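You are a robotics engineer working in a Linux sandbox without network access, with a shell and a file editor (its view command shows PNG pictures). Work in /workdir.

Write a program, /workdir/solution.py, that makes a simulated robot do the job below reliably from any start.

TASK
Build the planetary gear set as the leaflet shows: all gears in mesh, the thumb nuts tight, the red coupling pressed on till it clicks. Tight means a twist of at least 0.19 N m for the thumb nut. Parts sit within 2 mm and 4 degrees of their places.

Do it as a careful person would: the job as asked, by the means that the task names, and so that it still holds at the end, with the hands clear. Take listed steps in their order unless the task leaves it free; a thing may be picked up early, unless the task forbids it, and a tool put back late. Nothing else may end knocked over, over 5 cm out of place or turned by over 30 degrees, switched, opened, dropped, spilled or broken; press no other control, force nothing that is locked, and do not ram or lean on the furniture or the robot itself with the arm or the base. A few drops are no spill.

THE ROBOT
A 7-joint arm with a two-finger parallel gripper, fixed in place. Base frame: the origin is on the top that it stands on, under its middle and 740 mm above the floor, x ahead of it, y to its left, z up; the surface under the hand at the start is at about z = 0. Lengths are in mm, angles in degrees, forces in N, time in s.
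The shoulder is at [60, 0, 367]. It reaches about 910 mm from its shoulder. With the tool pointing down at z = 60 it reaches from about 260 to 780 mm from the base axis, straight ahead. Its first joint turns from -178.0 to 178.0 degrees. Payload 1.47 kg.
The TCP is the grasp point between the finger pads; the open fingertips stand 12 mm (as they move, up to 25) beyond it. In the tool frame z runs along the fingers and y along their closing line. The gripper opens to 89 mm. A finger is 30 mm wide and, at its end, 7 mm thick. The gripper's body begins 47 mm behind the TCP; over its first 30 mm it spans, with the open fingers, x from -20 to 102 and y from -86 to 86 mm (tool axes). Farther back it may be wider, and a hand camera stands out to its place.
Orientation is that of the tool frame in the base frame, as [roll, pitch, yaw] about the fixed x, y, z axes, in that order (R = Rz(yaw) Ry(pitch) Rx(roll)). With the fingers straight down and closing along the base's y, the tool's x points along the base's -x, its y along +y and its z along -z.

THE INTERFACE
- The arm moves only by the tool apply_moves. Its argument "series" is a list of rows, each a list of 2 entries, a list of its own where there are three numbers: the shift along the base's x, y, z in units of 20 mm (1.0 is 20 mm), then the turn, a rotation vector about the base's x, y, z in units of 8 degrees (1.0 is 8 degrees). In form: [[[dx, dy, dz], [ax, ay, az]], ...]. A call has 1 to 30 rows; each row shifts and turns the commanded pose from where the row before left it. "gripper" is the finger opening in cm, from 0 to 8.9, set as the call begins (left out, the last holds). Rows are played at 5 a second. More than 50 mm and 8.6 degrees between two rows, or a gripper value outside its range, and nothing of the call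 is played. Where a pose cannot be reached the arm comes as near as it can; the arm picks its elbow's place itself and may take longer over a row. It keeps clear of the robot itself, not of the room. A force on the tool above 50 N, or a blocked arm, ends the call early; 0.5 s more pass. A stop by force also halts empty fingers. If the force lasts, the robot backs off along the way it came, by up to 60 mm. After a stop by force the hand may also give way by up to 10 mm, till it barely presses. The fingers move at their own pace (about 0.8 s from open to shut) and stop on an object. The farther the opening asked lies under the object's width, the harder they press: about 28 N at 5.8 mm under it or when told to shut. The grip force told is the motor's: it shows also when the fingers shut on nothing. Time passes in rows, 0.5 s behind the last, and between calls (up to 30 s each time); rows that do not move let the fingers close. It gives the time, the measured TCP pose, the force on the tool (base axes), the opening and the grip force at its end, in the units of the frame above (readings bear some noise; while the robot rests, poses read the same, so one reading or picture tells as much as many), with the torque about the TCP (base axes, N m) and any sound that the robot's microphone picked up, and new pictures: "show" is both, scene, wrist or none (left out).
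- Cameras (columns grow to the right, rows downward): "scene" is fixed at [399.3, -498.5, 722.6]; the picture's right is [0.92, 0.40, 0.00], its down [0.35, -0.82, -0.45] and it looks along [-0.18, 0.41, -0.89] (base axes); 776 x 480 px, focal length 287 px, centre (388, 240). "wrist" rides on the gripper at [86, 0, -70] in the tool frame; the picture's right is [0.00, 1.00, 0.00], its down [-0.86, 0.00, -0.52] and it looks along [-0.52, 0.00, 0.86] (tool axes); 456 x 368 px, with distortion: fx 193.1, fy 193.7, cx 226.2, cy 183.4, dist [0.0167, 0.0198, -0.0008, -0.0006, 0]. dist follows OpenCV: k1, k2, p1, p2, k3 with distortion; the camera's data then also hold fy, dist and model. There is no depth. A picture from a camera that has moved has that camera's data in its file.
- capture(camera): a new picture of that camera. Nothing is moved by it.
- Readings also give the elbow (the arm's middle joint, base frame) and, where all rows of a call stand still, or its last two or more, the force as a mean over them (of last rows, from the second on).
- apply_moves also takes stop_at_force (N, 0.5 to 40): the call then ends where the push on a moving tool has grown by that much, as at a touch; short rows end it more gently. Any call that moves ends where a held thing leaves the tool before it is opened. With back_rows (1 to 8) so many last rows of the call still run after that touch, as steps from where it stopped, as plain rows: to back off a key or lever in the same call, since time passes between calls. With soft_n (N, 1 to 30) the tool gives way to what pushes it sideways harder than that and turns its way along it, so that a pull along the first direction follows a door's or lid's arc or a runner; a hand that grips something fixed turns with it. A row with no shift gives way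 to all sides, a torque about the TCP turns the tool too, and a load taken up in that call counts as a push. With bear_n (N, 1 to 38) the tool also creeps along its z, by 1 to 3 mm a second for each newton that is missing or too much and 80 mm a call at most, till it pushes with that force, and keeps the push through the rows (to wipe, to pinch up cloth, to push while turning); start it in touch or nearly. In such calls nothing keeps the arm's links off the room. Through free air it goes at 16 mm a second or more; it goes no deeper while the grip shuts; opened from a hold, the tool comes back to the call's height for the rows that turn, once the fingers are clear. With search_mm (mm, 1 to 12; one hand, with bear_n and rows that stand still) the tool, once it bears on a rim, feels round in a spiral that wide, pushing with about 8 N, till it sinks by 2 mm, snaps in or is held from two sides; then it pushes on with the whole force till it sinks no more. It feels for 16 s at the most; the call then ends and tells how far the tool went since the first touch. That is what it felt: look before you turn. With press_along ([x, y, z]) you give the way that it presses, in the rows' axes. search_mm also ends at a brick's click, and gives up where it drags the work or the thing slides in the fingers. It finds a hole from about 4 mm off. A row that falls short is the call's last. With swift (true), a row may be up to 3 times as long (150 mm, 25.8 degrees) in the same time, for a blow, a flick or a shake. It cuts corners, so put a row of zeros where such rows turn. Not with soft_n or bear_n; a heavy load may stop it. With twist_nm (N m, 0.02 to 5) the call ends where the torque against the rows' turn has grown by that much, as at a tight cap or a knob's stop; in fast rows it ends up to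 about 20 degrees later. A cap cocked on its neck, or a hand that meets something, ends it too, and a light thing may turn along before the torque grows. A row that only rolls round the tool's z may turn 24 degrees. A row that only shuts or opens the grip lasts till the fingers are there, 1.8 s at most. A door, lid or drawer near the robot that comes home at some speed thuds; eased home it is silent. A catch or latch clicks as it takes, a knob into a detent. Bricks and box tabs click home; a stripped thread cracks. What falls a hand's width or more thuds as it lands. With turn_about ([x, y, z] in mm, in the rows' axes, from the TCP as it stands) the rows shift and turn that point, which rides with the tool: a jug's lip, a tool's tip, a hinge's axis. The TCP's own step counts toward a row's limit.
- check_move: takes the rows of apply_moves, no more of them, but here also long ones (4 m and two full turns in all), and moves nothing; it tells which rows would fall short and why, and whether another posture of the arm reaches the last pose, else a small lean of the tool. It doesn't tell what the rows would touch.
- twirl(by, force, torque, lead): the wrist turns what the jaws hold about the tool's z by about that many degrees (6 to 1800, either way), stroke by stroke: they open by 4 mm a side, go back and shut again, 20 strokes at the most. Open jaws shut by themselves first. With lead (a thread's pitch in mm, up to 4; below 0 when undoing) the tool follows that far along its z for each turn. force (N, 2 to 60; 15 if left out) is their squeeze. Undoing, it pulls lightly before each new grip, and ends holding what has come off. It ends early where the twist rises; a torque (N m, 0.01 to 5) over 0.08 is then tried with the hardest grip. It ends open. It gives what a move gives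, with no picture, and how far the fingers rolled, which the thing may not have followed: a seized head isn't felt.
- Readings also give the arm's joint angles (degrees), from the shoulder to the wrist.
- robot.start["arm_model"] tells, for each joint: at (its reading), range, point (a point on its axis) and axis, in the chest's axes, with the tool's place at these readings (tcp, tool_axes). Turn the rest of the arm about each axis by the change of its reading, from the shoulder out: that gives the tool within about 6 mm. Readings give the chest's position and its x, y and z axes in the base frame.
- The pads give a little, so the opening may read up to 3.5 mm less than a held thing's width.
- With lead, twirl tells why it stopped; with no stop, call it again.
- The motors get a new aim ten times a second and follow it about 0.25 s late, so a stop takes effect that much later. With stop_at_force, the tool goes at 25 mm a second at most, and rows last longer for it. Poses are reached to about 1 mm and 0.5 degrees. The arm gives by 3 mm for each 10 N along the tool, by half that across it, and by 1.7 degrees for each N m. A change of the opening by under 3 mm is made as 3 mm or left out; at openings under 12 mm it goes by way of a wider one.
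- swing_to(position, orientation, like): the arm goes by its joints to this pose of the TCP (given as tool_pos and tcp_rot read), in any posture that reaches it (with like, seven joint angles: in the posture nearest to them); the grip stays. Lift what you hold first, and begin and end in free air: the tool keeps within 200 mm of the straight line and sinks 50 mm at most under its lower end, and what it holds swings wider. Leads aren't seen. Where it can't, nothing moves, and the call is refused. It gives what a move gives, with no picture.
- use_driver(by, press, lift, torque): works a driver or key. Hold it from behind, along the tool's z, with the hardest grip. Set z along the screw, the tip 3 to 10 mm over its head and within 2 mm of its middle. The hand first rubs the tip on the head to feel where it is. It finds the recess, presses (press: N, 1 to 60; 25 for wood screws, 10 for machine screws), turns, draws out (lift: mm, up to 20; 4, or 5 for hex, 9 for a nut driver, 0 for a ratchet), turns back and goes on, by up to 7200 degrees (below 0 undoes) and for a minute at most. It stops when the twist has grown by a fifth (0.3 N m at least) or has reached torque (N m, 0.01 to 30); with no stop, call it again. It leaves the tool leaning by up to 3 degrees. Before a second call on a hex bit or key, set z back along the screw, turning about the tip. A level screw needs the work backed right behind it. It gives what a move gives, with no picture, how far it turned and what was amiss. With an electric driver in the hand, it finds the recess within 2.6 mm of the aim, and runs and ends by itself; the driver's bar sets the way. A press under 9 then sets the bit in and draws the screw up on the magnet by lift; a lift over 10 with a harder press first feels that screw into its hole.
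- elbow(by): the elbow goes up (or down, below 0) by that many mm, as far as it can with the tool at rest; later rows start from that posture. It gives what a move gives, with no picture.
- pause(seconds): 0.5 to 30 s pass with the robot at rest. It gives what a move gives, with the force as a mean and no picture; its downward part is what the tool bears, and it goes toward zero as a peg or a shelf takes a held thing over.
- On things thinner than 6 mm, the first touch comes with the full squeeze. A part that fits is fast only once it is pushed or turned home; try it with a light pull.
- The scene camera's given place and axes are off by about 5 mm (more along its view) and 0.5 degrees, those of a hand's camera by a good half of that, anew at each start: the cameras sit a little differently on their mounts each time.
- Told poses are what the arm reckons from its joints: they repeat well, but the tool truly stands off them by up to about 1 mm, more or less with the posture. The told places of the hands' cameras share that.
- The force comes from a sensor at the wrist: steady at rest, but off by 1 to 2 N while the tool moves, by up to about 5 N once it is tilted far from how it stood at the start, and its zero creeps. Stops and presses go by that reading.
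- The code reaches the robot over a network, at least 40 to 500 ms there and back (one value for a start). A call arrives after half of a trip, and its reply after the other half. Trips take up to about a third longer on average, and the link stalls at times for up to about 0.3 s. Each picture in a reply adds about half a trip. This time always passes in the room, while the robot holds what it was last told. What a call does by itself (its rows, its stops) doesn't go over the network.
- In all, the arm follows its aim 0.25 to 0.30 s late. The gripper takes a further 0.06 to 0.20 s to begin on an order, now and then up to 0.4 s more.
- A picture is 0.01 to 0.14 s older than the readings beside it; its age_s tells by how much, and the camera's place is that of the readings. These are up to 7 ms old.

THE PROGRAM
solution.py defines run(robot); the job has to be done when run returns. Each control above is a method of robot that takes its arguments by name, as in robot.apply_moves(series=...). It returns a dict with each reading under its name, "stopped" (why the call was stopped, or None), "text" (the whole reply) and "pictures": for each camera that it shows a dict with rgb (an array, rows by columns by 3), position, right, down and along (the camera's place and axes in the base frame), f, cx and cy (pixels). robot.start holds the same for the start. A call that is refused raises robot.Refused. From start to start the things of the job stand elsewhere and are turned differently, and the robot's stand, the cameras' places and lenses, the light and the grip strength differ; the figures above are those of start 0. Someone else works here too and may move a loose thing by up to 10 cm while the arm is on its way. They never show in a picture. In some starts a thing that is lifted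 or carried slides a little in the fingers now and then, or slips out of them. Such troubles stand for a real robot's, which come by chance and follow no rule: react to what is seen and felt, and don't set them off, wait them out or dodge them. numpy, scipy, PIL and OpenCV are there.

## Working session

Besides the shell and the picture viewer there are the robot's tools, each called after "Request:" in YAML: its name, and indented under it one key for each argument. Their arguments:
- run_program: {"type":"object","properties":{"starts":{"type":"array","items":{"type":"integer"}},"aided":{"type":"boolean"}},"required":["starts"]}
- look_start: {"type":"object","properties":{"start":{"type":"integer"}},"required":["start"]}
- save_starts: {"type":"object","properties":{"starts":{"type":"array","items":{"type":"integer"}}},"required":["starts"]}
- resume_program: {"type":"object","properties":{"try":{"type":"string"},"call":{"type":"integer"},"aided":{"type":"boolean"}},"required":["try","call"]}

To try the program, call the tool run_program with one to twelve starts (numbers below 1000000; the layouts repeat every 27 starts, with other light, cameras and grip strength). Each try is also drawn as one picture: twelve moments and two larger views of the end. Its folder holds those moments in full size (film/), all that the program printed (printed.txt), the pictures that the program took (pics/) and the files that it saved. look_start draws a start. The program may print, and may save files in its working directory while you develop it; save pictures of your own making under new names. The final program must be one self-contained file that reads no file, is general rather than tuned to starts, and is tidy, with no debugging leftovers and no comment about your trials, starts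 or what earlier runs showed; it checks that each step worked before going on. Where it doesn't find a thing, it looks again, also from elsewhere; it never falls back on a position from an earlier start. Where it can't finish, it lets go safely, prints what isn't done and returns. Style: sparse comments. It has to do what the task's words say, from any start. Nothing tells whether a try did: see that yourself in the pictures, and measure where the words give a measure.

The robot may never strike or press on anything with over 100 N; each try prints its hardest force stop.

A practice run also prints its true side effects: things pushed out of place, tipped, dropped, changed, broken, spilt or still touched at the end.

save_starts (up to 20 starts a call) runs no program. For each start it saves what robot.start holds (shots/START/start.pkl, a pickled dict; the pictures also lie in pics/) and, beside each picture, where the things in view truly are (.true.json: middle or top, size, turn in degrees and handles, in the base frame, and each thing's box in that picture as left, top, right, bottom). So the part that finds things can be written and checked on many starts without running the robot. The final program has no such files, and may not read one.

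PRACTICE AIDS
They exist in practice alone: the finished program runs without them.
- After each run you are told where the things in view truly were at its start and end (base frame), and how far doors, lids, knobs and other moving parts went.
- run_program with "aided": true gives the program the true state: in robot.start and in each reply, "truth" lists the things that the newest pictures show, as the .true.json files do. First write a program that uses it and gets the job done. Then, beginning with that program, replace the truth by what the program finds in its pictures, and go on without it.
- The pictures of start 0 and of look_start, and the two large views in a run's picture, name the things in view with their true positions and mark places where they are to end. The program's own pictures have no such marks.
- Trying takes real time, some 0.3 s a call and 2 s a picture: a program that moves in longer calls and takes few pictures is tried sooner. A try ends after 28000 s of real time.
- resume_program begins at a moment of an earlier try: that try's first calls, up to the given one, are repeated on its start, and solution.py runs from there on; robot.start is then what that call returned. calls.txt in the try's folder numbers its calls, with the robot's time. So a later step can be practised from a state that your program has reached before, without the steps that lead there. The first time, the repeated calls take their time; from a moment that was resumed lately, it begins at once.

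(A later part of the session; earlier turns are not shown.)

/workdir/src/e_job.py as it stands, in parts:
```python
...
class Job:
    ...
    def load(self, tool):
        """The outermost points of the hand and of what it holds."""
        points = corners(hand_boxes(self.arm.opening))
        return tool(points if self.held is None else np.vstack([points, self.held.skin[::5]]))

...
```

```bash
cd /workdir; cat src/d_plan.py
```

```text
# ---------------------------------------------------------------- the work place

def hand_boxes(opening):
    """Low and high corners of boxes around the hand, in the tool frame; the six of the fingers first."""
    y, z = opening / 2, tip_reach(opening)
    finger = [(15, y + 7.5, z - 18, z), (15, y + 13, z - 38, z - 18), (16, y + 22, z - 55, z - 38)]
    boxes = [[(-x, min(side * y, side * out), top), (x, max(side * y, side * out), tip)]
             for x, out, top, tip in finger for side in (-1, 1)]
    rest = [(-22, 22, max(y + 47, 64), -85, -30), (-34, 40, 64, -140, -45), (-60, -30, 36, -114, -66),
            (74, 114, 26, -94, -51), (38, 80, 14, -117, -78), (-48, 48, 48, -200, -140),
            (-122, 50, 55, -300, -200)]
    return np.array(boxes + [[(x0, -half, z0), (x1, half, z1)] for x0, x1, half, z0, z1 in rest])


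def corners(boxes):
    return np.vstack([grid(*box.T) for box in boxes])


def box_gap(pose, boxes, points):
    """The least distance between boxes and points, up to 25 mm."""
    local, least = (points - pose.p) @ pose.R, 25.0
    for low, high in boxes:
        near = local[(local[:, 2] > low[2] - least) & (local[:, 2] < high[2] + least)]
        if len(near):
            outside = np.maximum(np.maximum(low - near, near - high), 0)
            least = min(least, float(np.sqrt(np.einsum("ij,ij->i", outside, outside).min())))
    return least


def stand_points():
    """The robot's own plate, pedestal and column."""
    plate = grid(np.linspace(-137, 137, 35), np.linspace(-128, 213, 43), [65, 82, 100])
    plate = plate[(plate[:, 2] == 100) | (abs(plate[:, 0]) > 136) | (abs(plate[:, 1] - 42.5) > 170)]
    angles = np.arange(0, 360, 5.0)
    return np.vstack([plate] + [polar(110, angles, z) for z in range(0, 65, 8)]
                     + [polar(65, angles, z) + (60, 0, 0) for z in range(100, 400, 20)])


# The height of each part's foot: when it is home, where the hand lets go of it,
# up to which it is caught and cannot fall, and just clear of what it fits into.
HEIGHTS = {"ring": (22, 24.8, 27, 32), "bush": (7, 7, 12, 19), "pin": (5, 5, 10, 19),
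           "planet": (22, 22, 48, 60), "sun": (13, 13, 21, 32), "cover": (48, 48, 62, 87),
           "nut": (53, 60, 62.5, 70), "coupling": (69.3, 76.3, 79, 87)}
MAP_TICKS = np.arange(-960, 960, 4.0)


class Site:
    """The bench, the carrier, the parts built onto it (in its frame) and the loose parts."""

    def __init__(self, carrier):
        self.carrier, self.built, self.loose, self.stand = carrier, [], [], stand_points()
        self.margins = np.full((len(MAP_TICKS),) * 2, 99, np.float32)

    def assembly(self, without=None):
        shape = SHAPES["carrier"]
        for part in self.built:
            shape = shape if part is without else shape.plus(part.shape, part.pose)
        return shape

    def seat(self, kind, index=0):
        """Where a part belongs in the carrier's frame; gears are turned so as to mesh."""
        spots = {"pin": PIN_SPOTS, "planet": PIN_SPOTS, "nut": POST_SPOTS}.get(kind, np.zeros((1, 3)))
        yaw, way = 0.0, bearing(PIN_SPOTS[index])
        if kind in ("planet", "sun"):
            yaw = way + (self.built[0].pose.yaw - way) * TEETH["ring"] / TEETH["planet"]
        if kind == "sun":
            yaw = way + (180 - (yaw - way - 180) * TEETH["planet"]) / TEETH["sun"]
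        return Pose(spots[index] + UP * HEIGHTS[kind][0], spin(yaw))

    def obstacles(self, without=(), near=None):
        points = np.vstack([self.stand, self.carrier(SHAPES["carrier"].skin)]
                           + [self.carrier(part.skin) for part in self.built]
                           + [thing.skin for thing in self.loose if thing not in without])
        return points if near is None else points[level_gap(points, near) < 330]

    def margin(self, points):
        """How far the points lie inside the bare bench; below zero over its edge or a strange thing."""
        return View.sample(self.margins, (points[..., 1::-1] - MAP_TICKS[0]) / 4)

    def survey(self, views, wanted, dismissed):
        """Maps the bare bench and finds the loose parts, in the numbers wanted."""
        points = grid(MAP_TICKS, MAP_TICKS, [0])
        bare = np.max([view.sample(view.colours[BENCH], view.pixel(points))
                       * (level_gap(points, view.eye) < 2.5 * view.eye[2]) for view in views], 0) > 0.6

        def draw_margins():
            image = cv2.morphologyEx(bare.reshape(self.margins.shape).astype(np.uint8), cv2.MORPH_OPEN, np.ones((3, 3)))
            image = cv2.morphologyEx(image, cv2.MORPH_CLOSE, np.ones((2, 2)))
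            self.margins = 4 * (cv2.distanceTransform(image, cv2.DIST_L2, 3)
                                - cv2.distanceTransform(1 - image, cv2.DIST_L2, 3))

        def bench_around(spot, radius):
            return float((self.margin(spot + polar(radius, np.arange(0, 360, 10.0))) > 0).mean())

        def plausible(spot, radius):
            aside = np.cross(unit(self.carrier.p), spot)[2]
            on_carrier = abs(self.carrier.inverse()(spot)[:2]).max() < 72
            return abs(aside) < 420 and not on_carrier and bench_around(spot, radius + 22) > 0.3

        draw_margins()
        found = [thing for kind in wanted for thing in detect(views, kind, unit(self.carrier.p) * 500, plausible)]
        for thing in found:
            reach = level_gap(thing.skin, thing.middle).max()
            thing.score -= thing.lying * (0.05 + max(0.8 - bench_around(thing.middle, reach + 10), 0))
            thing.score -= 0.3 * sum(other.kind == thing.kind and level_gap(other.middle, thing.middle) < 8
                                     and abs(other.pose.lean - thing.pose.lean) < 10 for other in dismissed)
        self.loose = []
        for thing in sorted(found, key=lambda thing: -thing.score):
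            if (thing.score > 0.8 and sum(other.kind == thing.kind for other in self.loose) < wanted[thing.kind]
                    and all(level_gap(other.skin, thing.middle).min() > 7 for other in self.loose)):
                self.loose.append(thing)
        for thing in self.loose:
            bare |= level_gap(points, thing.middle) < level_gap(thing.skin, thing.middle).max() + 8
        bare |= level_gap(points, self.carrier.p) < 108
        draw_margins()


# ---------------------------------------------------------------- planning

# The width that is gripped, from where to where along the axis, and how far
# above the foot the fingertips have to stay while the part is fitted.
GRIPS = {"ring": (15.7, 0, 14, 0.7), "bush": (24, 7.5, 14.4, 8.5), "pin": (12, 17, 48, 33),
         "planet": (22, 14, 24.6, 15.4), "sun": (12, 25, 67.5, 37), "cover": (30, 6, 17.6, 8.3),
         "nut": (25, 13, 23.4, 9), "coupling": (28, 0, 19.6, 5)}
FALLEN_GRIPS = {**GRIPS, "planet": (41, 0, 14, 0)}
RING_WALL = 56.8


@dataclass
class Grasp:
    tool: Pose
    width: float
    lean: float
    cost: float
    opening: float = 0.0
    hover: Pose = None


def resting(kind, rotation):
    return Pose(-UP * (SHAPES[kind].skin @ rotation.T)[:, 2].min(), rotation)


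def best_pinch(thing, lean, tilt, goal, side):
    """The best place for the pads on a part that leans toward x over the origin and is to end at a goal lean."""
    width, first, last, clear = (GRIPS if thing.upright else FALLEN_GRIPS)[thing.kind]
    part = Pose(UP * thing.pose.p[2], turn([0, lean, 0]))
    skin, spine = part(thing.shape.skin), part(grid([0], [side], np.arange(first, last, 0.5)))
    boxes, reach, floor = hand_boxes(width + 1.6), tip_reach(width), skin[:, 2].min()
    set_down = resting(thing.kind, turn([0, goal, 0])) @ part.inverse()
    attitude, outline, options = hand_pose([0, 0, 0], 0, tilt), corners(hand_boxes(width + 6)), []
    heights = [(clear, 0), (1.5, 14)] if thing.upright else [(1.5, 0), (5, 0), (10, 0)]
    for share, x, (height, cost) in product((0.5, 0.25, 0.8), (0, -8, 8), heights):
        tool = attitude.moved(spine[int(share * len(spine))] - x * attitude.R[:, 0])
        tips = tool([[-15, 0, reach], [15, 0, reach]])[:, 2].min()
        tool = tool.moved(tool.axis * (tips - floor - height) / -tool.axis[2])
        local = tool.inverse()(spine)
        bitten = local[(abs(local[:, 0]) < 13.5) & (local[:, 2] < reach) & (local[:, 2] > reach - 32)]
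        bite, room = len(bitten) / 2, (set_down @ tool)(outline)[:, 2].min()
        if bite >= 5 and tool(outline)[:, 2].min() > 0.5 and room > 0.5:
            cost += 2.5 * max(12 - bite, 0) - 0.2 * bite + 0.3 * abs(bitten[:, 0].mean())
            options.append(Grasp(tool, width, goal, cost + (goal != lean) * 2 * max(4 - room, 0)))
    for option in sorted(options, key=lambda option: option.cost):
        if side or box_gap(option.tool, boxes, skin) > 0.5:
            return option
    return None


class Planner:
    def __init__(self, arm, site):
        self.arm, self.site = arm, site

    def reach_cost(self, tool):
        spare, roll = self.arm.spare_reach(tool), abs(wrap(heading_of(tool) - self.arm.azimuth(tool.p)))
        if not 8 < spare < 488 or roll > 145:
            return np.inf
        sideways = np.cross(polar(1, self.arm.azimuth(tool.p)), tool.axis)[2]
        return 0.5 * max(30 - spare, 0) + 0.3 * max(spare - 440, 0) + 0.06 * roll + 15 * abs(sideways)

    def room_cost(self, tools, opening, obstacles):
        boxes = hand_boxes(opening)
        gap = min(box_gap(tool, boxes, obstacles) for tool in tools)
        if gap < 1:
            return np.inf
        points = tools[0](corners(boxes))
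        overhang = np.maximum(8 - self.site.margin(points) - 0.4 * points[:, 2], 0)
        return 3 * max(8 - gap, 0) + min(1.5 * overhang[:48].max(), 30) + min(0.3 * overhang[48:].max(), 25)

    def pinches(self, thing, dragging):
        """All ways to put the pads on a part, with no regard to its surroundings."""
        lean = 0 if thing.upright else thing.pose.lean if thing.lying else 180
        around = self.arm.azimuth(thing.middle) + np.arange(-140, 141, 10)
        ring = thing.kind == "ring"
        tilts = [0] if ring and not dragging else range(-40, 56, 5) if lean else range(-40, 46, 5)
        for sign, tilt, side in product((1, -1) if lean else (1,), tilts, (RING_WALL, -RING_WALL) if ring else (0,)):
            goals = [(90 * sign * (lean > 135), 0)] + [(lean * sign, 90)] * (lean > 0 and tilt % 15 == 0)
            for goal, cost in goals:
                pinch = best_pinch(thing, lean * sign, tilt, goal, side)
                if pinch is None:
                    continue
                steepest = max(abs(tilt), abs(tilt + lean * sign - goal))
                cost += pinch.cost + 0.35 * steepest + 4 * (tilt != 0)
                for heading in [bearing(sign * thing.pose.axis)] if thing.lying else around:
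                    tool = Pose(thing.pose.p * (1, 1, 0), spin(heading)) @ pinch.tool
                    steady = np.linalg.norm(turn_between(tool.R, self.arm.pose.R)) < 6
                    yield Grasp(tool, pinch.width, goal, cost + self.reach_cost(tool) - 4 * steady)

    def grasps(self, thing, without=(), dragging=False):
        """The best few grasps that are in reach and clear of everything else."""
        obstacles, top = self.site.obstacles([thing, *without], thing.middle), thing.skin[:, 2].max()
        found = []
        for pinch in sorted(self.pinches(thing, dragging), key=lambda pinch: pinch.cost):
            if np.isinf(pinch.cost) or (len(found) >= 6 and pinch.cost > found[5].cost):
                break
            tool = pinch.tool
            back = -tool.axis * max(top + 14 - tool([0, 0, 25])[2], 30) / -tool.axis[2]
            path = [tool.moved(back * share) for share in (0, 0.5, 1)]
            cost, extra = min((self.room_cost(path, pinch.width + extra, obstacles) + cost, extra)
                              for extra, cost in ((14, 0), (7, 8)))
            if np.isfinite(cost + self.reach_cost(path[2])):
                found.append(Grasp(tool, pinch.width, pinch.lean, pinch.cost + cost, pinch.width + extra, path[2]))
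                found.sort(key=lambda grasp: grasp.cost)
        return found[:6]

    def fitting(self, held, width, seat):
        """The best pose of the hand for putting the held part onto its seat, as a turn about the seat's axis."""
        step = PERIODS[held.kind] if held.kind in ("planet", "sun", "cover") else 4
        obstacles, best = self.site.obstacles(near=seat.p), (np.inf, None)
        lift = UP * (1.5 if held.kind == "ring" else 0.5)
        for angle in np.arange(0, 360, step):
            tool = spun(seat, [angle])[0] @ held.pose.inverse()
            cost = self.reach_cost(tool) + 0.02 * np.linalg.norm(turn_between(tool.R, self.arm.pose.R))
            if cost < best[0]:
                tools = [tool.moved(lift + UP * height) for height in (0, 4, 12)]
                cost += self.room_cost(tools, width + 6, obstacles) + self.room_cost(tools[1:], width + 6, obstacles)
                best = min(best, (cost, angle), key=lambda pair: pair[0])
        return best[1]

    def rest_pose(self, held, lean, spot, heading):
        """The hand's pose that sets the held part on a spot with a given lean."""
        x, _, z = held.pose.axis
        tool = hand_pose([0, 0, 0], heading, wrap(np.degrees(np.arctan2(x, -z)) - lean))
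        part = Thing(held.kind, tool @ held.pose)
        if lean == 0:
            tool = tool.moved(0, np.degrees(np.cross(part.pose.axis, UP)))
            part = Thing(held.kind, tool @ held.pose)
        return tool.moved((spot - part.middle) * (1, 1, 0) - UP * part.skin[:, 2].min())

    def resting_place(self, held, width, lean, origin):
        """A bare spot near the carrier, and the hand's heading there."""
        arm, obstacles = self.arm, self.site.obstacles()
        centre = self.site.carrier.p
        spots = np.vstack([polar(radius, arm.azimuth(centre) + np.arange(-45, 46, 3.0)) for radius in range(310, 660, 20)])
        spots += arm.shoulder * (1, 1, 0)
        size = max(held.shape.radius, held.shape.height / 2 * (lean != 0))
        low = obstacles[obstacles[:, 2] < 70][::3]
        room = np.minimum(self.site.margin(spots), [level_gap(low, spot).min() for spot in spots]) - size
        costs = 0.8 * np.maximum(45 - room, 0) + 0.03 * level_gap(spots, centre) + 0.02 * level_gap(spots, origin)
        costs += 60 * (level_gap(spots, origin) < 50)
        best = (np.inf, None, None)
        for k in np.argsort(costs):
            if costs[k] > best[0]:
                break
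            for roll in (0, -25, 25, -60, 60) if room[k] > 10 else ():
                heading = arm.azimuth(spots[k]) + roll
                tool = self.rest_pose(held, lean, spots[k], heading)
                cost = costs[k] + self.reach_cost(tool)
                if cost < best[0]:
                    cost += self.room_cost([tool], width + 12, obstacles)
                    best = min(best, (cost, spots[k], heading), key=lambda option: option[0])
        if np.isinf(best[0]):
            raise Trouble(f"there is no free spot for the {held.kind}")
        return best[1:]

    def drag(self, ring):
        """A short way along which the ring can slide into easy reach."""
        obstacles, options = self.site.obstacles([ring], ring.middle), []
        for angle, length in product(range(0, 360, 15), range(25, 130, 10)):
            shift = polar(length, angle)
            way = ring.middle + np.linspace(0.2, 1, 5)[:, None] * shift
            gap = min(self.site.margin(way).min(), min(level_gap(obstacles, spot).min() for spot in way)) - 65
            if 240 < self.arm.radius(way[-1]) < 745 and gap > 2:
                options.append((0.2 * length + max(20 - gap, 0), shift))
        return min(options, key=lambda option: option[0])[1] if options else None
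```

```bash
cd /workdir; cat src/e_job.py
```

```text
# ---------------------------------------------------------------- the job

STEPS = ([("ring", 0), ("bush", 0)] + [(kind, k) for kind in ("pin", "planet") for k in range(3)]
         + [("sun", 0), ("cover", 0)] + [("nut", k) for k in range(3)] + [("coupling", 0)])
# Views of the bench: the hand's distance from the base, its offset to the side, its height and its tilt.
SURVEY = [(200, 0, 150, -22), (290, 70, 190, 5), (290, -70, 190, 5), (440, -80, 190, 22), (440, 80, 190, 22),
          (630, 70, 190, 30), (630, -70, 190, 30), (430, 0, 300, 20)]
TWISTS = {"planet": (6, -6, 12, 3, -3), "sun": (6, -6, 12, -12, 3), "cover": (1.5, -1.5, 3, -3)}
TIGHT, TIGHTEN = 0.2, 0.24


class Job:
    def __init__(self, robot):
        self.start, self.arm = robot.start, Arm(robot)
        self.site = Site(Pose(np.array([2000.0, 0, 0])))
        self.planner = Planner(self.arm, self.site)
        self.held, self.width = None, 0.0
        self.surveyed, self.lost_at, self.dismissed = False, None, []

    # -------- moving

    def load(self, tool):
        """The outermost points of the hand and of what it holds."""
        points = corners(hand_boxes(self.arm.opening))
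        return tool(points if self.held is None else np.vstack([points, self.held.skin[::5]]))

    def gap(self, tool, obstacles, opening=None):
        gap = box_gap(tool, hand_boxes(opening or self.arm.opening), obstacles)
        if self.held is not None:
            size = self.held.shape.skin
            gap = min(gap, box_gap(tool @ self.held.pose, [(size.min(0), size.max(0))], obstacles))
        return gap

    def route(self, goal, opening=None, step=42.0):
        """Up, round at a height that clears all that is known, and down again."""
        arm, obstacles = self.arm, self.site.obstacles()
        for level in range(72, 240, 12):
            raised = lambda tool: tool.moved(UP * max(level - self.load(tool)[:, 2].min(), 0))
            top = raised(arm.pose)
            across = [raised(tool) for tool in arm.arc(top, raised(goal), step)]
            if all(self.gap(tool, obstacles, opening) > 9 for tool in [top] + across):
                break
        return line(arm.pose, top, step) + across + line(across[-1], goal, step)

    def check_motion(self):
        if self.held is not None and self.arm.opening < self.width - 4.5:
            kind, self.held, self.lost_at = self.held.kind, None, self.arm.pose.p
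            raise Trouble(f"the {kind} slipped out of the fingers")

    def travel(self, goal, opening=None):
        arm = self.arm
        options = {} if opening is None else {"gripper": min(opening / 10, 8.9)}
        heavy = self.held is not None and self.held.kind == "ring"
        arrived = arm.follow(self.route(goal, opening, 20 if heavy else 42), **options)
        self.check_motion()
        if arrived and np.linalg.norm(goal.p - arm.pose.p) > 3:
            arm.move(goal)
        if not arrived or np.linalg.norm(goal.p - arm.pose.p) > 6:
            raise Trouble(f"the arm did not get through: {arm.stopped or 'out of reach'}")

    def feel(self, goal, force=5.0, step=5.0):
        """Moves until something is touched; tells how much of the way was left."""
        way = unit(goal.p - self.arm.pose.p)
        self.arm.move(goal, step, stop_at_force=force)
        self.check_motion()
        return float((goal.p - self.arm.pose.p) @ way)

    def withdraw(self, height):
        """Rises straight up, or first back along the fingers where that is blocked."""
        arm, obstacles = self.arm, self.site.obstacles(near=self.arm.pose.p)
        boxes, path = hand_boxes(arm.opening), [arm.pose.moved(UP * height)]
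        if min(box_gap(arm.pose.moved(UP * z), boxes, self.site.stand) for z in range(0, 100, 10)) < 5:
            back = arm.pose.moved(UP * 3 - 55 * arm.pose.axis)
            path = line(arm.pose, back, 15) + [back.moved(UP * max(height - 45, 0))]
        else:
            path = line(arm.pose, arm.pose.moved(UP * 12), 6) + path
        arm.follow(path)
        self.check_motion()

    def over_bench(self, radius, side, z, tilt):
        ahead = self.arm.azimuth(self.site.carrier.p)
        return hand_pose(self.arm.shoulder * (1, 1, 0) + polar(radius, ahead, z) + polar(side, ahead + 90), ahead, tilt)

    def straighten(self):
        """Brings the elbow and the wrist back to their plain posture once they have wandered off."""
        if abs(self.arm.joints[2]) > 40 or abs(self.arm.joints[4]) > 65:
            home = self.over_bench(420, 0, 240, 0)
            self.arm.follow(self.route(home))
            self.arm.swing(home)

    # -------- looking

    def find_carrier(self):
        arm, pictures = self.arm, self.start["pictures"]
        views = [View(pictures["scene"]), View(pictures["wrist"], None, arm.pose, arm.opening)]
        arm.move(arm.pose.moved(UP * max(380 - arm.pose.p[2], 0)), gripper=8.9)
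        for roll in (None, -90, 0, 90, 0):
            if roll is not None:
                azimuth = arm.azimuth(arm.pose.p)
                arm.swing(hand_pose(polar(330, azimuth, 400) + arm.shoulder * (1, 1, 0), azimuth + roll))
                arm.wait(show="both")
                views = [View(arm.reply["pictures"]["scene"]), arm.look()]
            score, spot = max((carrier_spot(view) for view in views), key=lambda found: found[0])
            if score > (0.65 if roll is None else 0.5):
                self.site.carrier = Pose(spot)
                arm.swing(self.over_bench(arm.radius(spot) - 30, 0, 330, 0))
                if self.place_carrier(range(0, 360, 3)):
                    return
        raise Trouble("the carrier was not found")

    def place_carrier(self, turns):
        """Finds the carrier anew from above its last place."""
        arm, site = self.arm, self.site
        for roll in (0, 50):
            heading = arm.azimuth(site.carrier.p) + roll
            self.travel(hand_pose(site.carrier.p + UP * 215 - polar(45, heading), heading))
            view, shape = arm.look(), site.assembly()
            score, spot = carrier_spot(view)
            for centre in [spot] * (level_gap(spot, site.carrier.p) < 150) + [site.carrier.p]:
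                pose = edge_search([view], shape, spun(Pose(centre, site.carrier.R), turns), disc(16, 2))
                pose = edge_fit([view], shape, pose, freedom(3, 3, 3, yaw=3))
                if edge_scores([view], shape, pose)[0] > 0.33:
                    site.carrier = Pose(pose.p * (1, 1, 0), pose.R)
                    return True
        return False

    def calibrate(self):
        arm, site, views = self.arm, self.site, []
        for roll in (100, 0, -100):
            heading = arm.azimuth(site.carrier.p) + roll
            self.travel(hand_pose(site.carrier.p + UP * 100 - polar(15, heading), heading))
            views.append(arm.look())
        mount, pose = fit_mount(views, site.carrier)
        if edge_scores(views, SHAPES["carrier"], pose)[0] < 0.42:
            raise Trouble("the pictures of the carrier do not agree")
        arm.mount, site.carrier = mount, pose

    def survey(self, shift=0):
        arm, site, views = self.arm, self.site, []
        self.straighten()
        stops = [(radius + shift, side, z, tilt) for radius, side, z, tilt in SURVEY]
        if self.lost_at is not None:
            along, side, _ = spin(-arm.azimuth(site.carrier.p)) @ (self.lost_at - arm.shoulder)
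            radius, tilt = np.clip(along - 70, 270, 700), np.interp(along, (300, 500, 800), (0, 15, 30))
            stops += [(radius, np.clip(side, -40, 40) + aside, 135, tilt) for aside in (-50, 50)]
        for stop in stops:
            self.travel(self.over_bench(*stop), 89)
            views.append(arm.look())
        wanted = {kind: COUNTS[kind] - sum(part.kind == kind for part in site.built) for kind in COUNTS}
        site.survey(views, {kind: count for kind, count in wanted.items() if count}, self.dismissed)
        self.surveyed, self.lost_at = True, None

    def track(self, view):
        """Follows the carrier and the turn of the ring."""
        site, shape = self.site, self.site.assembly()
        if self.held is not None:
            shape = shape.behind(self.held.shape, site.carrier.inverse() @ view.tool @ self.held.pose)
        pose = edge_search([view], shape, [site.carrier], disc(4, 1))
        pose = edge_fit([view], shape, pose, freedom(2, 2, 1, yaw=2))
        if edge_scores([view], shape, pose)[0] < 0.3:
            return False
        site.carrier = pose
        if 0 < len(site.built) < 9:
            site.built[0].pose = self.match(view, site.built[0]).pose
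        return True

    def match(self, view, part):
        """Draws a part of the assembly onto its edges."""
        site, period = self.site, PERIODS.get(part.kind)
        shape = part.shape.behind(site.assembly(part), part.pose.inverse())
        turns = np.arange(-period / 2, period / 2, period / 12) if part.kind in TEETH else [0]
        pose = edge_search([view], shape, spun(site.carrier @ part.pose, turns), disc(1, 0.5))
        pose = edge_fit([view], shape, pose, freedom(0.4, 0.4, yaw=bool(period)), (1.5, 1.5))
        score = float(edge_scores([view], shape, pose)[0])
        return Thing(part.kind, Pose(part.pose.p, site.carrier.R.T @ pose.R), score)

    def inspect(self, seat):
        """Looks at a place on the carrier from up to three sides; yields the views."""
        arm, site = self.arm, self.site
        for roll in (0, -80, 80):
            spot = site.carrier(seat.p * (0.5, 0.5, 0))
            heading = arm.azimuth(spot) + roll
            tool = hand_pose(spot + UP * max(site.assembly().height + 45, seat.p[2] + 80) - polar(10, heading), heading, 5)
            self.travel(tool, 70)
            view = arm.look()
            if self.track(view):
                yield view
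            elif not self.place_carrier(range(-45, 46, 3)):
                raise Trouble("the carrier is not in its place")

    def seated(self, kind, seat):
        """The part as it is seen on its seat, if it is there."""
        for view in self.inspect(seat):
            part = self.match(view, Thing(kind, seat))
            if part.score > 0.36:
                return part
        return None

    def watch_hold(self, view):
        """Follows the held part, which may slide or swivel between the pads."""
        held, tool = self.held, view.tool
        shape, pose = held.shape, tool @ held.pose
        pivot = float(np.clip(pose.inverse()(tool([0, 0, 18]))[2], 0, shape.height))
        ring = held.kind == "ring"
        axes = spin(heading_of(tool))
        free = freedom(0.7 + ring, 0.6, 0.5, 0.5 + 2 * ring, 1.5, 2 * (held.kind in PERIODS), axes)
        free = free if pose.lean < 20 else free[:5]
        fits = [edge_fit([view], shape, pose, free, pivot=pivot)]
        centre = pose([0, 0, pivot])
        swivelled = [Pose(centre, turn(tool.R[:, 1] * angle)) @ pose.moved(-centre) for angle in range(-24, 25, 4)]
        slid = edge_search([view], shape, swivelled, grid([-1, 0, 1], [-1, 0, 1], np.arange(-14, 3, 1.0)) @ axes.T)
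        fits.append(edge_fit([view], shape, slid, free * np.where(np.arange(6) == 2, 3, 1), pivot=pivot))
        scores = [edge_scores([view], shape, fit)[0] for fit in fits]
        best = int(scores[1] > scores[0] + 0.07)
        self.held = Thing(held.kind, tool.inverse() @ fits[best], float(scores[best]))

    # -------- handling

    def plan(self, thing, dragging=False):
        for grasp in self.planner.grasps(thing, dragging=dragging):
            if self.arm.can_follow(self.route(grasp.hover, grasp.opening) + [grasp.tool]):
                return grasp
        return None

    def sight(self, thing):
        """Places a loose part and its neighbours exactly from close by."""
        view = self.arm.look()
        for other in self.site.loose:
            if other is thing or level_gap(other.middle, thing.middle) < 110:
                fit = appraise([view], other, 6 if other is thing else 4)
                if fit.score > (0.85 if other is thing else 1.05):
                    other.pose = fit.pose
                elif other is thing:
                    self.dismissed.append(thing)
                    self.lost_at = thing.middle
                    raise Trouble(f"the {thing.kind} is not where it was seen")

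    def grasp(self, thing, grasp, dragging=False):
        arm = self.arm
        for _ in range(3):
            self.travel(grasp.hover, grasp.opening)
            self.sight(thing)
            grasp = self.plan(thing, dragging)
            if grasp is None:
                raise Trouble(f"there is no room for the fingers at the {thing.kind}")
            if np.linalg.norm(turn_between(arm.pose.R, grasp.tool.R)) < 15 and level_gap(arm.pose.p, grasp.hover.p) < 15:
                break
        else:
            self.travel(grasp.hover, grasp.opening)
        arm.move(grasp.hover, gripper=grasp.opening / 10)
        # The ring needs all the depth that the bench allows.
        deeper = 3.0 * (thing.kind == "ring")
        left = self.feel(grasp.tool.moved(deeper * grasp.tool.axis), 4) - deeper
        if left > 3:
            raise Trouble(f"the fingers met something on their way to the {thing.kind}")
        if arm.stopped:
            arm.move(arm.pose.moved(UP * 0.6))
        arm.grip(0)
        if abs(arm.opening + 0.5 - grasp.width) > 3.5:
            self.lost_at = thing.middle
            raise Trouble(f"the fingers missed the {thing.kind}")
        pose = arm.pose.inverse() @ thing.pose
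        pose = pose.moved(0, np.degrees(np.cross(pose.axis, unit(pose.axis * (1, 0, 1)))))
        if thing.kind != "ring":
            pose.p[1] = 0
        self.site.loose.remove(thing)
        self.held, self.width = Thing(thing.kind, pose), arm.opening
        return grasp

    def release(self, extra):
        self.held = None
        self.arm.grip(self.width + extra)
        self.withdraw(40)

    def set_down(self, lean):
        arm, planner = self.arm, self.planner
        self.watch_hold(arm.look())
        spot, heading = planner.resting_place(self.held, self.width, lean, arm.pose.p)
        self.travel(planner.rest_pose(self.held, lean, spot, heading).moved(UP * 20))
        self.watch_hold(arm.look())
        tool = planner.rest_pose(self.held, lean, spot, heading)
        arm.settle(tool.moved(UP * 15), 0.8)
        if self.feel(tool.moved(-UP * 8), 6 if self.held.kind == "ring" else 3, 2.5) > 15:
            self.surveyed = False
            raise Trouble(f"the spot for the {self.held.kind} is not bare")
        pose = arm.pose @ self.held.pose
        thing = Thing(self.held.kind, resting(self.held.kind, pose.R if lean else spin(pose.yaw)))
        thing.pose.p[:2] = pose.p[:2]
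        self.release(12)
        self.site.loose.append(thing)

    def take(self, thing):
        """Lifts a part, or else makes way for that; tells the lean that it is to be set down with."""
        grasp = self.plan(thing)
        if grasp is not None:
            grasp = self.grasp(thing, grasp)
            self.withdraw(45)
            return grasp.lean
        others = sorted((other for other in self.site.loose if other is not thing),
                        key=lambda other: level_gap(other.middle, thing.middle))[:4]
        for other in others:
            if self.planner.grasps(thing, [other]) and self.plan(other):
                self.set_down(self.take(other))
                return None
        if thing.kind == "ring":
            shift, grasp = self.planner.drag(thing), self.plan(thing, True)
            if shift is not None and grasp is not None:
                self.grasp(thing, grasp, True)
                self.arm.move(self.arm.pose.moved(shift + UP * 0.5), 5, stop_at_force=15)
                thing.pose = self.arm.pose @ self.held.pose
                thing.pose = Pose(thing.pose.p * (1, 1, 0), spin(thing.pose.yaw))
                self.release(12)
                self.site.loose.append(thing)
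                return None
        for other in others:
            if self.plan(other):
                self.set_down(self.take(other))
                return None
        raise Trouble(f"the {thing.kind} cannot be reached")

    def choose(self, kind):
        for shift in (0, 35):
            if not self.surveyed:
                self.survey(shift)
            things = [thing for thing in self.site.loose if thing.kind == kind]
            if things:
                # The easiest first: it may stand in the way of the others.
                return min(things, key=lambda thing: abs(self.arm.radius(thing.middle) - 450)
                           + 300 * (not thing.upright) + 600 * max(1.1 - thing.score, 0))
            self.surveyed = False
        raise Trouble(f"no {kind} was found")

    # -------- fitting

    def letting_go(self, kind, index):
        seat = self.site.seat(kind, index)
        return self.site.carrier @ seat.moved(UP * (HEIGHTS[kind][1] - seat.p[2]))

    def insert(self, kind, index, angle):
        """Brings the held part onto its seat; tells whether it went far enough to be let go."""
        arm, (_, goal, caught, clear) = self.arm, HEIGHTS[kind]
        period = PERIODS[kind] if kind in TWISTS else 360

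        def tool(height, twist=0.0):
            seat = self.letting_go(kind, index)
            near = (arm.pose @ self.held.pose).yaw if twist is not None else seat.yaw + angle
            turned = near - seat.yaw - (wrap(near - seat.yaw, period) if kind in TWISTS else 0) + (twist or 0)
            return spun(seat, [turned])[0].moved(UP * height) @ self.held.pose.inverse()

        self.travel(tool(max(clear, 74) - goal, None))
        for height in sorted({max(clear, 74) - goal, clear - goal}, reverse=True):
            if arm.pose.p[2] - tool(height).p[2] > 3:
                arm.move(tool(arm.pose.p[2] - tool(0).p[2]))
                if self.feel(tool(height)) > 2.5:
                    return False
            view = arm.look()
            self.check_motion()
            self.watch_hold(view)
            if not self.track(view):
                if not self.place_carrier(range(-45, 46, 3)):
                    raise Trouble("the carrier is not in its place")
                return False
        home = tool(0)
        arm.settle(home.moved(UP * (clear - goal)))
        twists, searches = list(TWISTS.get(kind, ())), 2
        pivot = Pose(self.letting_go(kind, index).p)
        high = self.feel(home.moved(-UP * 6), 5, 2.5) - 6
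        while high > 1.5:
            if twists and high < 20:
                twisted = pivot @ Pose(np.zeros(3), spin(twists.pop(0))) @ pivot.inverse() @ home
                arm.follow([arm.pose.moved(UP * 2), twisted.moved(UP * (high + 2))])
                left = self.feel(twisted.moved(-UP * 6), 5, 2.5) - 6
            elif searches:
                searches -= 1
                arm.wait(3, bear_n=8, search_mm=4, press_along=[0, 0, -1])
                self.check_motion()
                arm.move(arm.pose.moved(UP * 0.3 * max(arm.force[2] - 1, 0)))
                left = arm.pose.p[2] - home.p[2]
                home = Pose(np.array([*arm.pose.p[:2], home.p[2]]), home.R)
            else:
                break
            high = left
        return high < caught - goal

    def tighten(self, seat):
        arm, site = self.arm, self.site
        centre = site.carrier(seat.p * (1, 1, 0))
        outward = bearing(centre - site.carrier.p)
        heading = min((outward + 90 * k for k in range(4)), key=lambda h: abs(wrap(h - arm.azimuth(centre))))
        tool = lambda tips: hand_pose(site.carrier(seat.p * (1, 1, 0) + UP * (tips + 25)), heading)
        self.travel(tool(92), 33)
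        arm.settle(tool(92))
        if self.feel(tool(71)) > 2:
            raise Trouble("the fingers do not get around the nut")
        for _ in range(6):
            arm.settle(Pose(tool(71).p, hand_pose(centre, heading_of(arm.pose)).R), 0.5)
            arm.call("twirl", by=1800, force=15, torque=TIGHTEN, lead=1.0)
            if arm.stopped:
                break
        grip = Pose(tool(68.5).p, hand_pose(centre, heading_of(arm.pose)).R)
        arm.settle(grip, 0.5)
        arm.wait(3)
        rest, twist = arm.moment[2], 0.0
        arm.grip(0)
        for _ in range(12 if abs(arm.opening - 24.5) < 3 else 0):
            arm.move(arm.pose.moved(0, [0, 0, -1.5]))
            twist = arm.moment[2] - rest
            if twist > TIGHTEN - 0.02:
                break
        self.width = 25.0
        self.release(6)
        if twist < TIGHT:
            raise Trouble(f"the nut holds only {twist:.2f} N m")

    def press_coupling(self):
        """Presses on the lugs with the fingertips, giving way sideways, until the coupling clicks."""
        arm, carrier = self.arm, self.site.carrier
        tool = lambda tips: hand_pose(carrier(UP * (tips + 25)), arm.azimuth(carrier.p))
        self.travel(tool(115), 4.5)
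        arm.settle(tool(115))
        arm.wait(3)
        rest = arm.force
        self.feel(tool(90), 4, 2.5)
        for _ in range(30):
            push = arm.force - rest
            if "snap" in arm.heard or "click" in arm.heard or push[2] > 34 or arm.pose.p[2] < tool(90).p[2]:
                break
            arm.move(arm.pose.moved(push * (0.1, 0.1, 0) - UP * 1.2))
        high = arm.pose.p[2] - tool(95.3).p[2]
        self.withdraw(40)
        if abs(high) > 2:
            raise Trouble("the coupling did not click home")

    def recover(self):
        """Gets the hand empty and clear."""
        self.surveyed = False
        if self.held is not None:
            try:
                self.withdraw(45)
                self.set_down(0 if (self.arm.pose @ self.held.pose).lean < 45 else
                              np.copysign(90, self.held.pose.axis[0]))
                return
            except Trouble:
                if self.held is not None:
                    self.feel(self.arm.pose.moved(-UP * 150))
        self.width = self.arm.opening
        self.release(6)

    def fit(self, kind, index):
        """One try at getting a part from the bench onto its seat; tells whether it was let go there."""
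        self.straighten()
        lean = self.take(self.choose(kind))
        if lean is None:
            return False
        for _ in range(3 if lean == 0 else 0):
            angle = self.planner.fitting(self.held, self.width, self.letting_go(kind, index))
            if angle is None:
                break
            if self.insert(kind, index, angle):
                self.release(6)
                return True
            self.withdraw(45)
        self.set_down(lean)
        return False

    def step(self, kind, index):
        site, placed, troubles = self.site, False, 0
        for _ in range(24):
            try:
                placed = placed or self.fit(kind, index)
                if placed:
                    seat = site.seat(kind, index)
                    if kind == "nut":
                        self.tighten(seat)
                    if kind == "coupling":
                        self.press_coupling()
                    part = self.seated(kind, seat)
                    if part is not None:
                        return site.built.append(part)
                    placed = False
                    raise Trouble(f"the {kind} is not on its seat")
            except Trouble as trouble:
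                print(f"{kind}: {trouble}")
                troubles += 1
                self.recover()
                if troubles == 6:
                    break
        raise Trouble(f"the {kind} could not be fitted")

    def build(self):
        for attempt in range(3):
            try:
                self.find_carrier() if attempt == 0 else self.place_carrier(range(0, 360, 3))
                self.calibrate()
                break
            except Trouble:
                if attempt == 2:
                    raise
        for kind, index in STEPS:
            self.step(kind, index)


def run(robot):
    job = Job(robot)
    try:
        job.build()
        print("The gear set is built.")
    except Trouble as trouble:
        print(f"Stopped: {trouble}. Not done:", ", ".join(kind for kind, _ in STEPS[len(job.site.built):]))
    job.arm.move(job.arm.pose.moved(UP * max(260 - job.arm.pose.p[2], 0)))
```

```bash
cd /workdir; cat dev/rec.py dev/t4.py dev/t1.py dev/head.py; ls shots/18 shots/18/pics; cat shots/18/pics/*scene*.true.json | head -c 2500; ls runs; cat runs/012_start18/calls.txt | head -20
```

```text
import pickle, time
np.set_printoptions(precision=2, suppress=True, linewidth=170)
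NM={'ring gear':'ring','planet pin':'pin','planet gear':'planet','bronze bush':'bush','sun gear':'sun','carrier cover':'cover','thumb nut':'nut','drive coupling':'coupling','planet carrier':'carrier','leaflet':'leaflet'}
class Rec:
    def __init__(s, robot):
        s.r=robot; s.start=robot.start; s.Refused=robot.Refused; s.log=[('start',{},s.strip(robot.start))]
    def strip(s,d):
        d=dict(d)
        if d.get('pictures'):
            d['pictures']={k:dict(v,rgb=cv2.imencode('.png',np.asarray(v['rgb']))[1]) for k,v in d['pictures'].items()}
        return d
    def __getattr__(s,name):
        def f(**k):
            try: d=getattr(s.r,name)(**k)
            except s.Refused as e:
                s.log.append((name,k,{'refused':str(e)})); raise
            s.log.append((name,k,s.strip(d))); return d
        return f
    def save(s): pickle.dump(s.log,open('log.pkl','wb'))
import sys
exec(open('dev/t1.py').read().split("if __name__")[0])
exec(open('src/c_arm.py').read()+open('src/d_plan.py').read())
for s in map(int,sys.argv[1:]):
    t0=time.time(); th,V,mount,pose,c=load(s)
    site=Site(pose); site.survey(V[:7],COUNTS,[])
    out=[]
    for f in site.loose:
        d,n=min((level_gap(f.middle,np.array(t['centre'])),NM[t['name']]) for t in th)
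        out.append('%s %.2f/%s%s'%(f.kind,f.score,('%.0f'%d if n==f.kind and d<10 else 'X'+(n if d<20 else '')),'@%d,%d'%(f.pose.lean,f.pose.p[2]) if f.pose.p[2] else ''))
    print(s,len(out),'; '.join(out),round(time.time()-t0,1))
    cv2.imwrite(f'/tmp/m{s}.png',np.clip(128+site.margins*3,0,255).astype(np.uint8)[200:,:][::-1,::-1])
import pickle,time,sys
exec(open('src/a_geom.py').read()+open('src/b_vision.py').read())
np.set_printoptions(precision=2,suppress=True,linewidth=150)
NM={'ring gear':'ring','planet pin':'pin','planet gear':'planet','bronze bush':'bush','sun gear':'sun','carrier cover':'cover','thumb nut':'nut','drive coupling':'coupling','planet carrier':'carrier','leaflet':'leaflet'}
def load(s):
    th,pics,out=pickle.load(open(f'runs/009_start{s}/survey.pkl','rb'))
    V=[View(p,None,Pose(np.array(pos),Rotation.from_euler('xyz',r,degrees=True).as_matrix()),88.8) for n,p,pos,r,q in out]
    c=[t for t in th if t['name']=='planet carrier'][0]
    mount,pose=fit_mount(V[7:],Pose(np.array([*c['centre'][:2],0.]),spin(c['yaw'])))
    for v in V: v.remount(mount)
    return th,V,mount,pose,c
if __name__=='__main__':
  for s in (0,2,5,14,20,22):
    t0=time.time(); th,V,mount,pose,c=load(s)
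    print(s,mount,pose.p-c['centre'],round(wrap(pose.yaw-c['yaw']),2),edge_scores(V[7:],SHAPES['carrier'],pose),round(time.time()-t0,1))
    for kind in COUNTS:
        F=detect(V[:7],kind,np.array([500*pose.p[0]/np.hypot(*pose.p[:2]),500*pose.p[1]/np.hypot(*pose.p[:2])]),480)
        st=''
        for f in F[:COUNTS[kind]+2]:
            d,n=min((level_gap(f.middle,np.array(t['centre'])),NM[t['name']]) for t in th)
            st+=' %.2f/%s'%(f.score,'%.0f'%d if n==kind and d<10 else 'X'+(n if d<15 else ''))
        print('  ',kind,st,end=';')
    print(round(time.time()-t0,1))

def run(robot):
    rec=Rec(robot)
    try: test(rec)
    finally: rec.save()
def setup(robot):
    global arm,say,go,tr
    if 'arm_model' not in robot.start:
        robot.start=dict(robot.start,arm_model={'at': [-53.76, -26.62, 4.84, 140.96, 2.37, 65.62, 129.57], 'range': [[-175.0, 175.0], [-116.0, 118.0], [-175.0, 175.0], [-3.0, 181.0], [-175.0, 175.0], [-95.0, 178.0], [-175.0, 175.0]], 'point': [[60.0, 0.0, 0.0], [60.0, 0.0, 0.0], [-17.6, 105.9, 262.0], [13.6, 70.8, 285.4], [235.2, -192.2, 214.5], [235.2, -192.2, 214.5], [283.6, -250.7, 117.4]], 'axis': [[0.0, 0.0, 1.0], [0.8066, 0.5912, 0.0], [-0.2649, 0.3614, 0.894], [0.759, 0.6499, -0.0378], [0.5804, -0.7018, -0.413], [0.7706, 0.6373, -0.0001], [-0.0003, 0.0001, -1.0]], 'tcp': [283.6, -250.7, -32.4]})
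        arm=Arm(robot); arm.link_tool=Pose(arm.link_tool.p,np.diag([-1.,1,-1]))
    else: arm=Arm(robot)
    known='stopped text clock tool_pos tcp_rot wrist_force moment opening grip_force elbow pictures truth'.split()+['joint angles','chest position','chest axes','mean force','joints allow a turn about the tool\'s z of']
    def say(w):
        extra=[l[:90] for l in arm.reply['text'].split('\n') if l.split(':')[0] not in known]
        print(len(robot.log)-1,w,arm.pose.p,'F',arm.force,'M',arm.moment,'op',arm.opening,arm.reply['grip_force'],*extra)
    def go(pose,safe=140):
        up=Pose(np.array([*arm.pose.p[:2],max(safe,arm.pose.p[2])]),arm.pose.R)
        over=Pose(np.array([*pose.p[:2],max(safe,pose.p[2])]),pose.R)
        if not arm.follow(line(arm.pose,up)+arm.arc(up,over)+line(over,pose)): say('go')
    def tr(kind):
        v=arm.look(); print('   truth',[(t['centre'],t['tilt'],t['foot_top_z']) for t in arm.reply.get('truth',[]) if NM.get(t['name'])==kind]); return v
shots/18:
pics
start.pkl

shots/18/pics:
000_scene.json
000_scene.png
000_scene.true.json
000_wrist.json
000_wrist.png
000_wrist.true.json
{"time_s": 0.0, "things": [{"name": "planet carrier", "centre": [503.0, -112.0, 32.0], "size": [144.0, 144.0, 64.0], "yaw": -102.0, "tilt": 0, "foot_top_z": [0.0, 65.0], "box": [225, 236, 309, 314]}, {"name": "ring gear", "centre": [315.0, -205.0, 7.0], "size": [129.0, 130.0, 14.0], "yaw": 0.0, "tilt": 0, "foot_top_z": [0.0, 14.0], "box": [211, 335, 277, 402]}, {"name": "planet pin", "centre": [526.0, 12.0, 25.0], "size": [20.0, 20.0, 50.0], "yaw": -14.0, "tilt": 0, "foot_top_z": [0.0, 50.0], "box": [224, 233, 238, 246]}, {"name": "planet gear", "centre": [628.0, -307.0, 12.0], "size": [42.0, 42.0, 24.0], "yaw": 160.0, "tilt": 0, "foot_top_z": [0.0, 25.0], "box":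 [356, 260, 374, 278]}, {"name": "planet pin", "centre": [435.0, 18.0, 25.0], "size": [20.0, 20.0, 50.0], "yaw": 49.0, "tilt": 0, "foot_top_z": [0.0, 50.0], "box": [195, 262, 210, 274]}, {"name": "planet gear", "centre": [431.0, -253.0, 12.0], "size": [42.0, 42.0, 24.0], "yaw": -154.0, "tilt": 0, "foot_top_z": [0.0, 25.0], "box": [287, 320, 307, 340]}, {"name": "planet pin", "centre": [640.0, -133.0, 25.0], "size": [20.0, 20.0, 50.0], "yaw": -33.0, "tilt": 0, "foot_top_z": [0.0, 50.0], "box": [303, 223, 313, 236]}, {"name": "planet gear", "centre": [637.0, -207.0, 12.0], "size": [42.0, 42.0, 24.0], "yaw": 70.0, "tilt": 0, "foot_top_z": [0.0, 25.0], "box": [324, 239, 341, 256]}, {"name": "bronze bush", "centre": [414.0, -314.0, 7.0], "size": [24.0, 24.0, 15.0], "yaw": -54.0, "tilt": 0, "foot_top_z": [0.0, 15.0], "box": [309, 345, 321, 357]}, {"name": "sun gear", "centre": [769.0, 65.0, 35.0], "size": [34.0, 34.0, 69.0], "yaw": 168.0, "tilt": 0, "foot_top_z": [0.0, 69.0], "box": [270, 151, 284, 171]}, {"name": "carrier cover", "centre": [329.0, -70.0, 9.0], "size": [91.0, 91.0, 18.0], "yaw": 4.0, "tilt": 0, "foot_top_z": [0.0, 18.0], "box": [180, 308, 224, 351]}, {"name": "thumb nut", "centre": [659.0, 3.0, 12.0], "size": [25.0, 25.0, 24.0], "yaw": 152.0, "tilt": 0, "foot_top_z": [0.0, 24.0], "box": [265, 198, 275, 209]}, {"name": "thumb nut", "centre": [704.0, -204.0, 12.0], "size": [25.0, 25.0, 24.0], "yaw": 122.0, "tilt": 0, "foot_top_z": [0.0, 24.0], "box": [340, 219, 351, 230]}, {"name": "thumb nut", "centre": [759.0, -269.0, 12.0], "size": [25.0, 25.0, 24.0], "yaw": 23.0, "tilt": 0, "foot_top_z": [0.0, 24.0], "box": [374, 213, 384, 225]}, {"name": "drive coupling", "centre": [196.0, -269.0, 13.0], "size": [28.0, 28.0, 26.0], "yaw": 149.0, "tilt": 0, "foot_top_z": [0.0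, 26.0], "box": [217, 435, 003_start10
004_start0
005_start0
006_start0
007_start0
008_start10
009_start0
009_start14
009_start2
009_start20
009_start22
009_start5
010_start18
011_start18
012_start18
1 0.9 s apply_moves
2 4.3 s swing_to
3 6.2 s apply_moves
4 7.2 s apply_moves
5 8.9 s apply_moves
6 9.8 s apply_moves
7 11.7 s apply_moves
8 12.7 s apply_moves
9 13.6 s apply_moves
10 14.5 s apply_moves
11 15.5 s apply_moves
12 16.8 s apply_moves
13 17.9 s apply_moves
14 20.1 s apply_moves
15 21.0 s apply_moves
16 22.2 s apply_moves
17 23.1 s apply_moves
18 25.3 s apply_moves
19 26.6 s apply_moves
20 27.7 s apply_moves
```

```bash
cd /workdir; python3 - <<'E'
import json,pickle
for s in (10,22,14,2):
    th=json.load(open(f'shots/{s}/pics/000_scene.true.json'))['things']
    print(s,[t for t in th if t.get('tilt') or t['name'] not in ('planet carrier','ring gear','planet pin','planet gear','bronze bush','sun gear','carrier cover','thumb nut','drive coupling')])
for s in range(27):
    a=json.load(open(f'shots/{s}/pics/000_scene.true.json'))['things']; b=json.load(open(f'shots/{s}/pics/000_wrist.true.json'))['things']
    u={(t['name'],tuple(t['centre'])) for t in a+b}
    print(s,len(a),len(u),end=' | ')
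st=pickle.load(open('shots/18/start.pkl','rb')); print({k:v for k,v in st.items() if k!='pictures'})
log=pickle.load(open('runs/012_start18/log.pkl','rb'))
print([ (m,k,{a:b for a,b in d.items() if a not in('pictures','truth','arm_model')}) for m,k,d in log[-3:-2]])
E
```

```text
10 [{'name': 'sun gear', 'centre': [509.0, 450.0, 13.0], 'size': [34.0, 34.0, 69.0], 'yaw': 88.0, 'tilt': 103, 'foot_top_z': [-15.0, 42.0], 'box': [294, 217, 317, 229]}, {'name': 'leaflet', 'centre': [173.0, 535.0, 133.0], 'size': [420.0, 193.0, 265.0], 'yaw': 42.0, 'tilt': 0, 'foot_top_z': [0.0, 265.0], 'box': [58, 130, 254, 307]}]
22 [{'name': 'planet pin', 'centre': [245.0, -273.0, 9.0], 'size': [20.0, 20.0, 50.0], 'yaw': 169.0, 'tilt': 97, 'foot_top_z': [-8.0, 26.0], 'box': [681, 270, 697, 281]}, {'name': 'leaflet', 'centre': [562.0, -423.0, 133.0], 'size': [420.0, 193.0, 265.0], 'yaw': 180.0, 'tilt': 0, 'foot_top_z': [0.0, 265.0], 'box': [547, 90, 751, 242]}]
14 [{'name': 'thumb nut', 'centre': [225.0, -172.0, 12.0], 'size': [25.0, 25.0, 24.0], 'yaw': -110.0, 'tilt': 4, 'foot_top_z': [-1.0, 26.0], 'box': [377, 229, 385, 238]}]
2 [{'name': 'leaflet', 'centre': [407.0, -372.0, 133.0], 'size': [420.0, 193.0, 265.0], 'yaw': 178.0, 'tilt': 0, 'foot_top_z': [0.0, 265.0], 'box': [203, 137, 334, 237]}]
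0 16 16 | 1 15 15 | 2 16 16 | 3 16 16 | 4 15 15 | 5 16 16 | 6 15 15 | 7 15 15 | 8 16 16 | 9 16 16 | 10 16 16 | 11 16 16 | 12 15 15 | 13 16 16 | 14 15 15 | 15 16 16 | 16 15 15 | 17 15 15 | 18 15 15 | 19 16 16 | 20 15 15 | 21 16 16 | 22 16 16 | 23 14 14 | 24 16 16 | 25 15 15 | 26 16 16 | {'stopped': None, 'text': 'clock: 0.0\ntool_pos: [283.7, -250.6, 334.7]\ntcp_rot: [180.0, 0.0, 180.0]\nwrist_force: [0.0, 0.0, 0.0]\nmoment: [0.0, 0.0, 0.0]\nopening: 88.8\ngrip_force: 0.1\njoint angles: [-53.8, -26.6, 4.8, 141.0, 2.4, 65.6, 129.6]\nelbow: [13.9, 71.0, 652.0]\nchest position: [-0.1, 0.1, 367.0]\nchest axes: [[1.0, 0.0, 0.0], [0.0, 1.0, 0.0], [0.0, 0.0, 1.0]]', 'clock': 0.0, 'tool_pos': [283.7, -250.6, 334.7], 'tcp_rot': [180.0, 0.0, 180.0], 'wrist_force': [0.0, 0.0, 0.0], 'moment': [0.0, 0.0, 0.0], 'opening': 88.8, 'grip_force': 0.1, 'joint angles': [-53.8, -26.6, 4.8, 141.0, 2.4, 65.6, 129.6], 'elbow': [13.9, 71.0, 652.0], 'chest position': [-0.1, 0.1, 367.0], 'chest axes': [[1.0, 0.0, 0.0], [0.0, 1.0, 0.0], [0.0, 0.0, 1.0]], 'arm_model': {'at': [-53.76, -26.62, 4.84, 140.96, 2.37, 65.62, 129.57], 'range': [[-175.0, 175.0], [-116.0, 118.0], [-175.0, 175.0], [-3.0, 181.0], [-175.0, 175.0], [-95.0, 178.0], [-175.0, 175.0]], 'point': [[60.0, 0.0, 0.0], [60.0, 0.0, 0.0], [-17.6, 105.9, 262.0], [13.6, 70.8, 285.4], [235.2, -192.2, 214.5], [235.2, -192.2, 214.5], [283.6, -250.7, 117.4]], 'axis': [[0.0, 0.0, 1.0], [0.8066, 0.5912, 0.0], [-0.2649, 0.3614, 0.894], [0.759, 0.6499, -0.0378], [0.5804, -0.7018, -0.413], [0.7706, 0.6373, -0.0001], [-0.0003, 0.0001, -1.0]], 'slides': [False, False, False, False, False, False, False], 'tcp': [283.6, -250.7, -32.4], 'tool_axes': [[-1.0, -0.0003, 0.0003], [-0.0003, 1.0, 0.0001], [-0.0003, 0.0001, -1.0]]}}
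[('apply_moves', {'series': [[[0, 0, 0], [0, 0, 0]]], 'gripper': 3.4}, {'stopped': None, 'text': "clock: 368.7\ntool_pos: [503.5, -111.4, 89.1]\ntcp_rot: [-179.8, -0.6, -14.5]\nwrist_force: [-0.3, 0.1, 0.0]\nmean force: [-0.72, 0.08, 0.78]\nmoment: [-0.03, -0.05, 0.0]\nopening: 33.6\ngrip_force: 0.1\njoint angles: [13.9, 26.7, -25.9, 130.6, 26.3, 26.8, -18.7]\nelbow: [234.1, 19.9, 606.9]\njoints allow a turn about the tool's z of: [220.0, -220.0]\nchest position: [-0.1, 0.1, 367.0]\nchest axes: [[1.0, 0.0, 0.0], [0.0, 1.0, 0.0], [0.0, 0.0, 1.0]]\nstops so far: 2, the hardest at 50 N", 'clock': 368.7, 'tool_pos': [503.5, -111.4, 89.1], 'tcp_rot': [-179.8, -0.6, -14.5], 'wrist_force': [-0.3, 0.1, 0.0], 'mean force': [-0.72, 0.08, 0.78], 'moment': [-0.03, -0.05, 0.0], 'opening': 33.6, 'grip_force': 0.1, 'joint angles': [13.9, 26.7, -25.9, 130.6, 26.3, 26.8, -18.7], 'elbow': [234.1, 19.9, 606.9], "joints allow a turn about the tool's z of": [220.0, -220.0], 'chest position': [-0.1, 0.1, 367.0], 'chest axes': [[1.0, 0.0, 0.0], [0.0, 1.0, 0.0], [0.0, 0.0, 1.0]], 'stops so far': '2, the hardest at 50 N'})]
```

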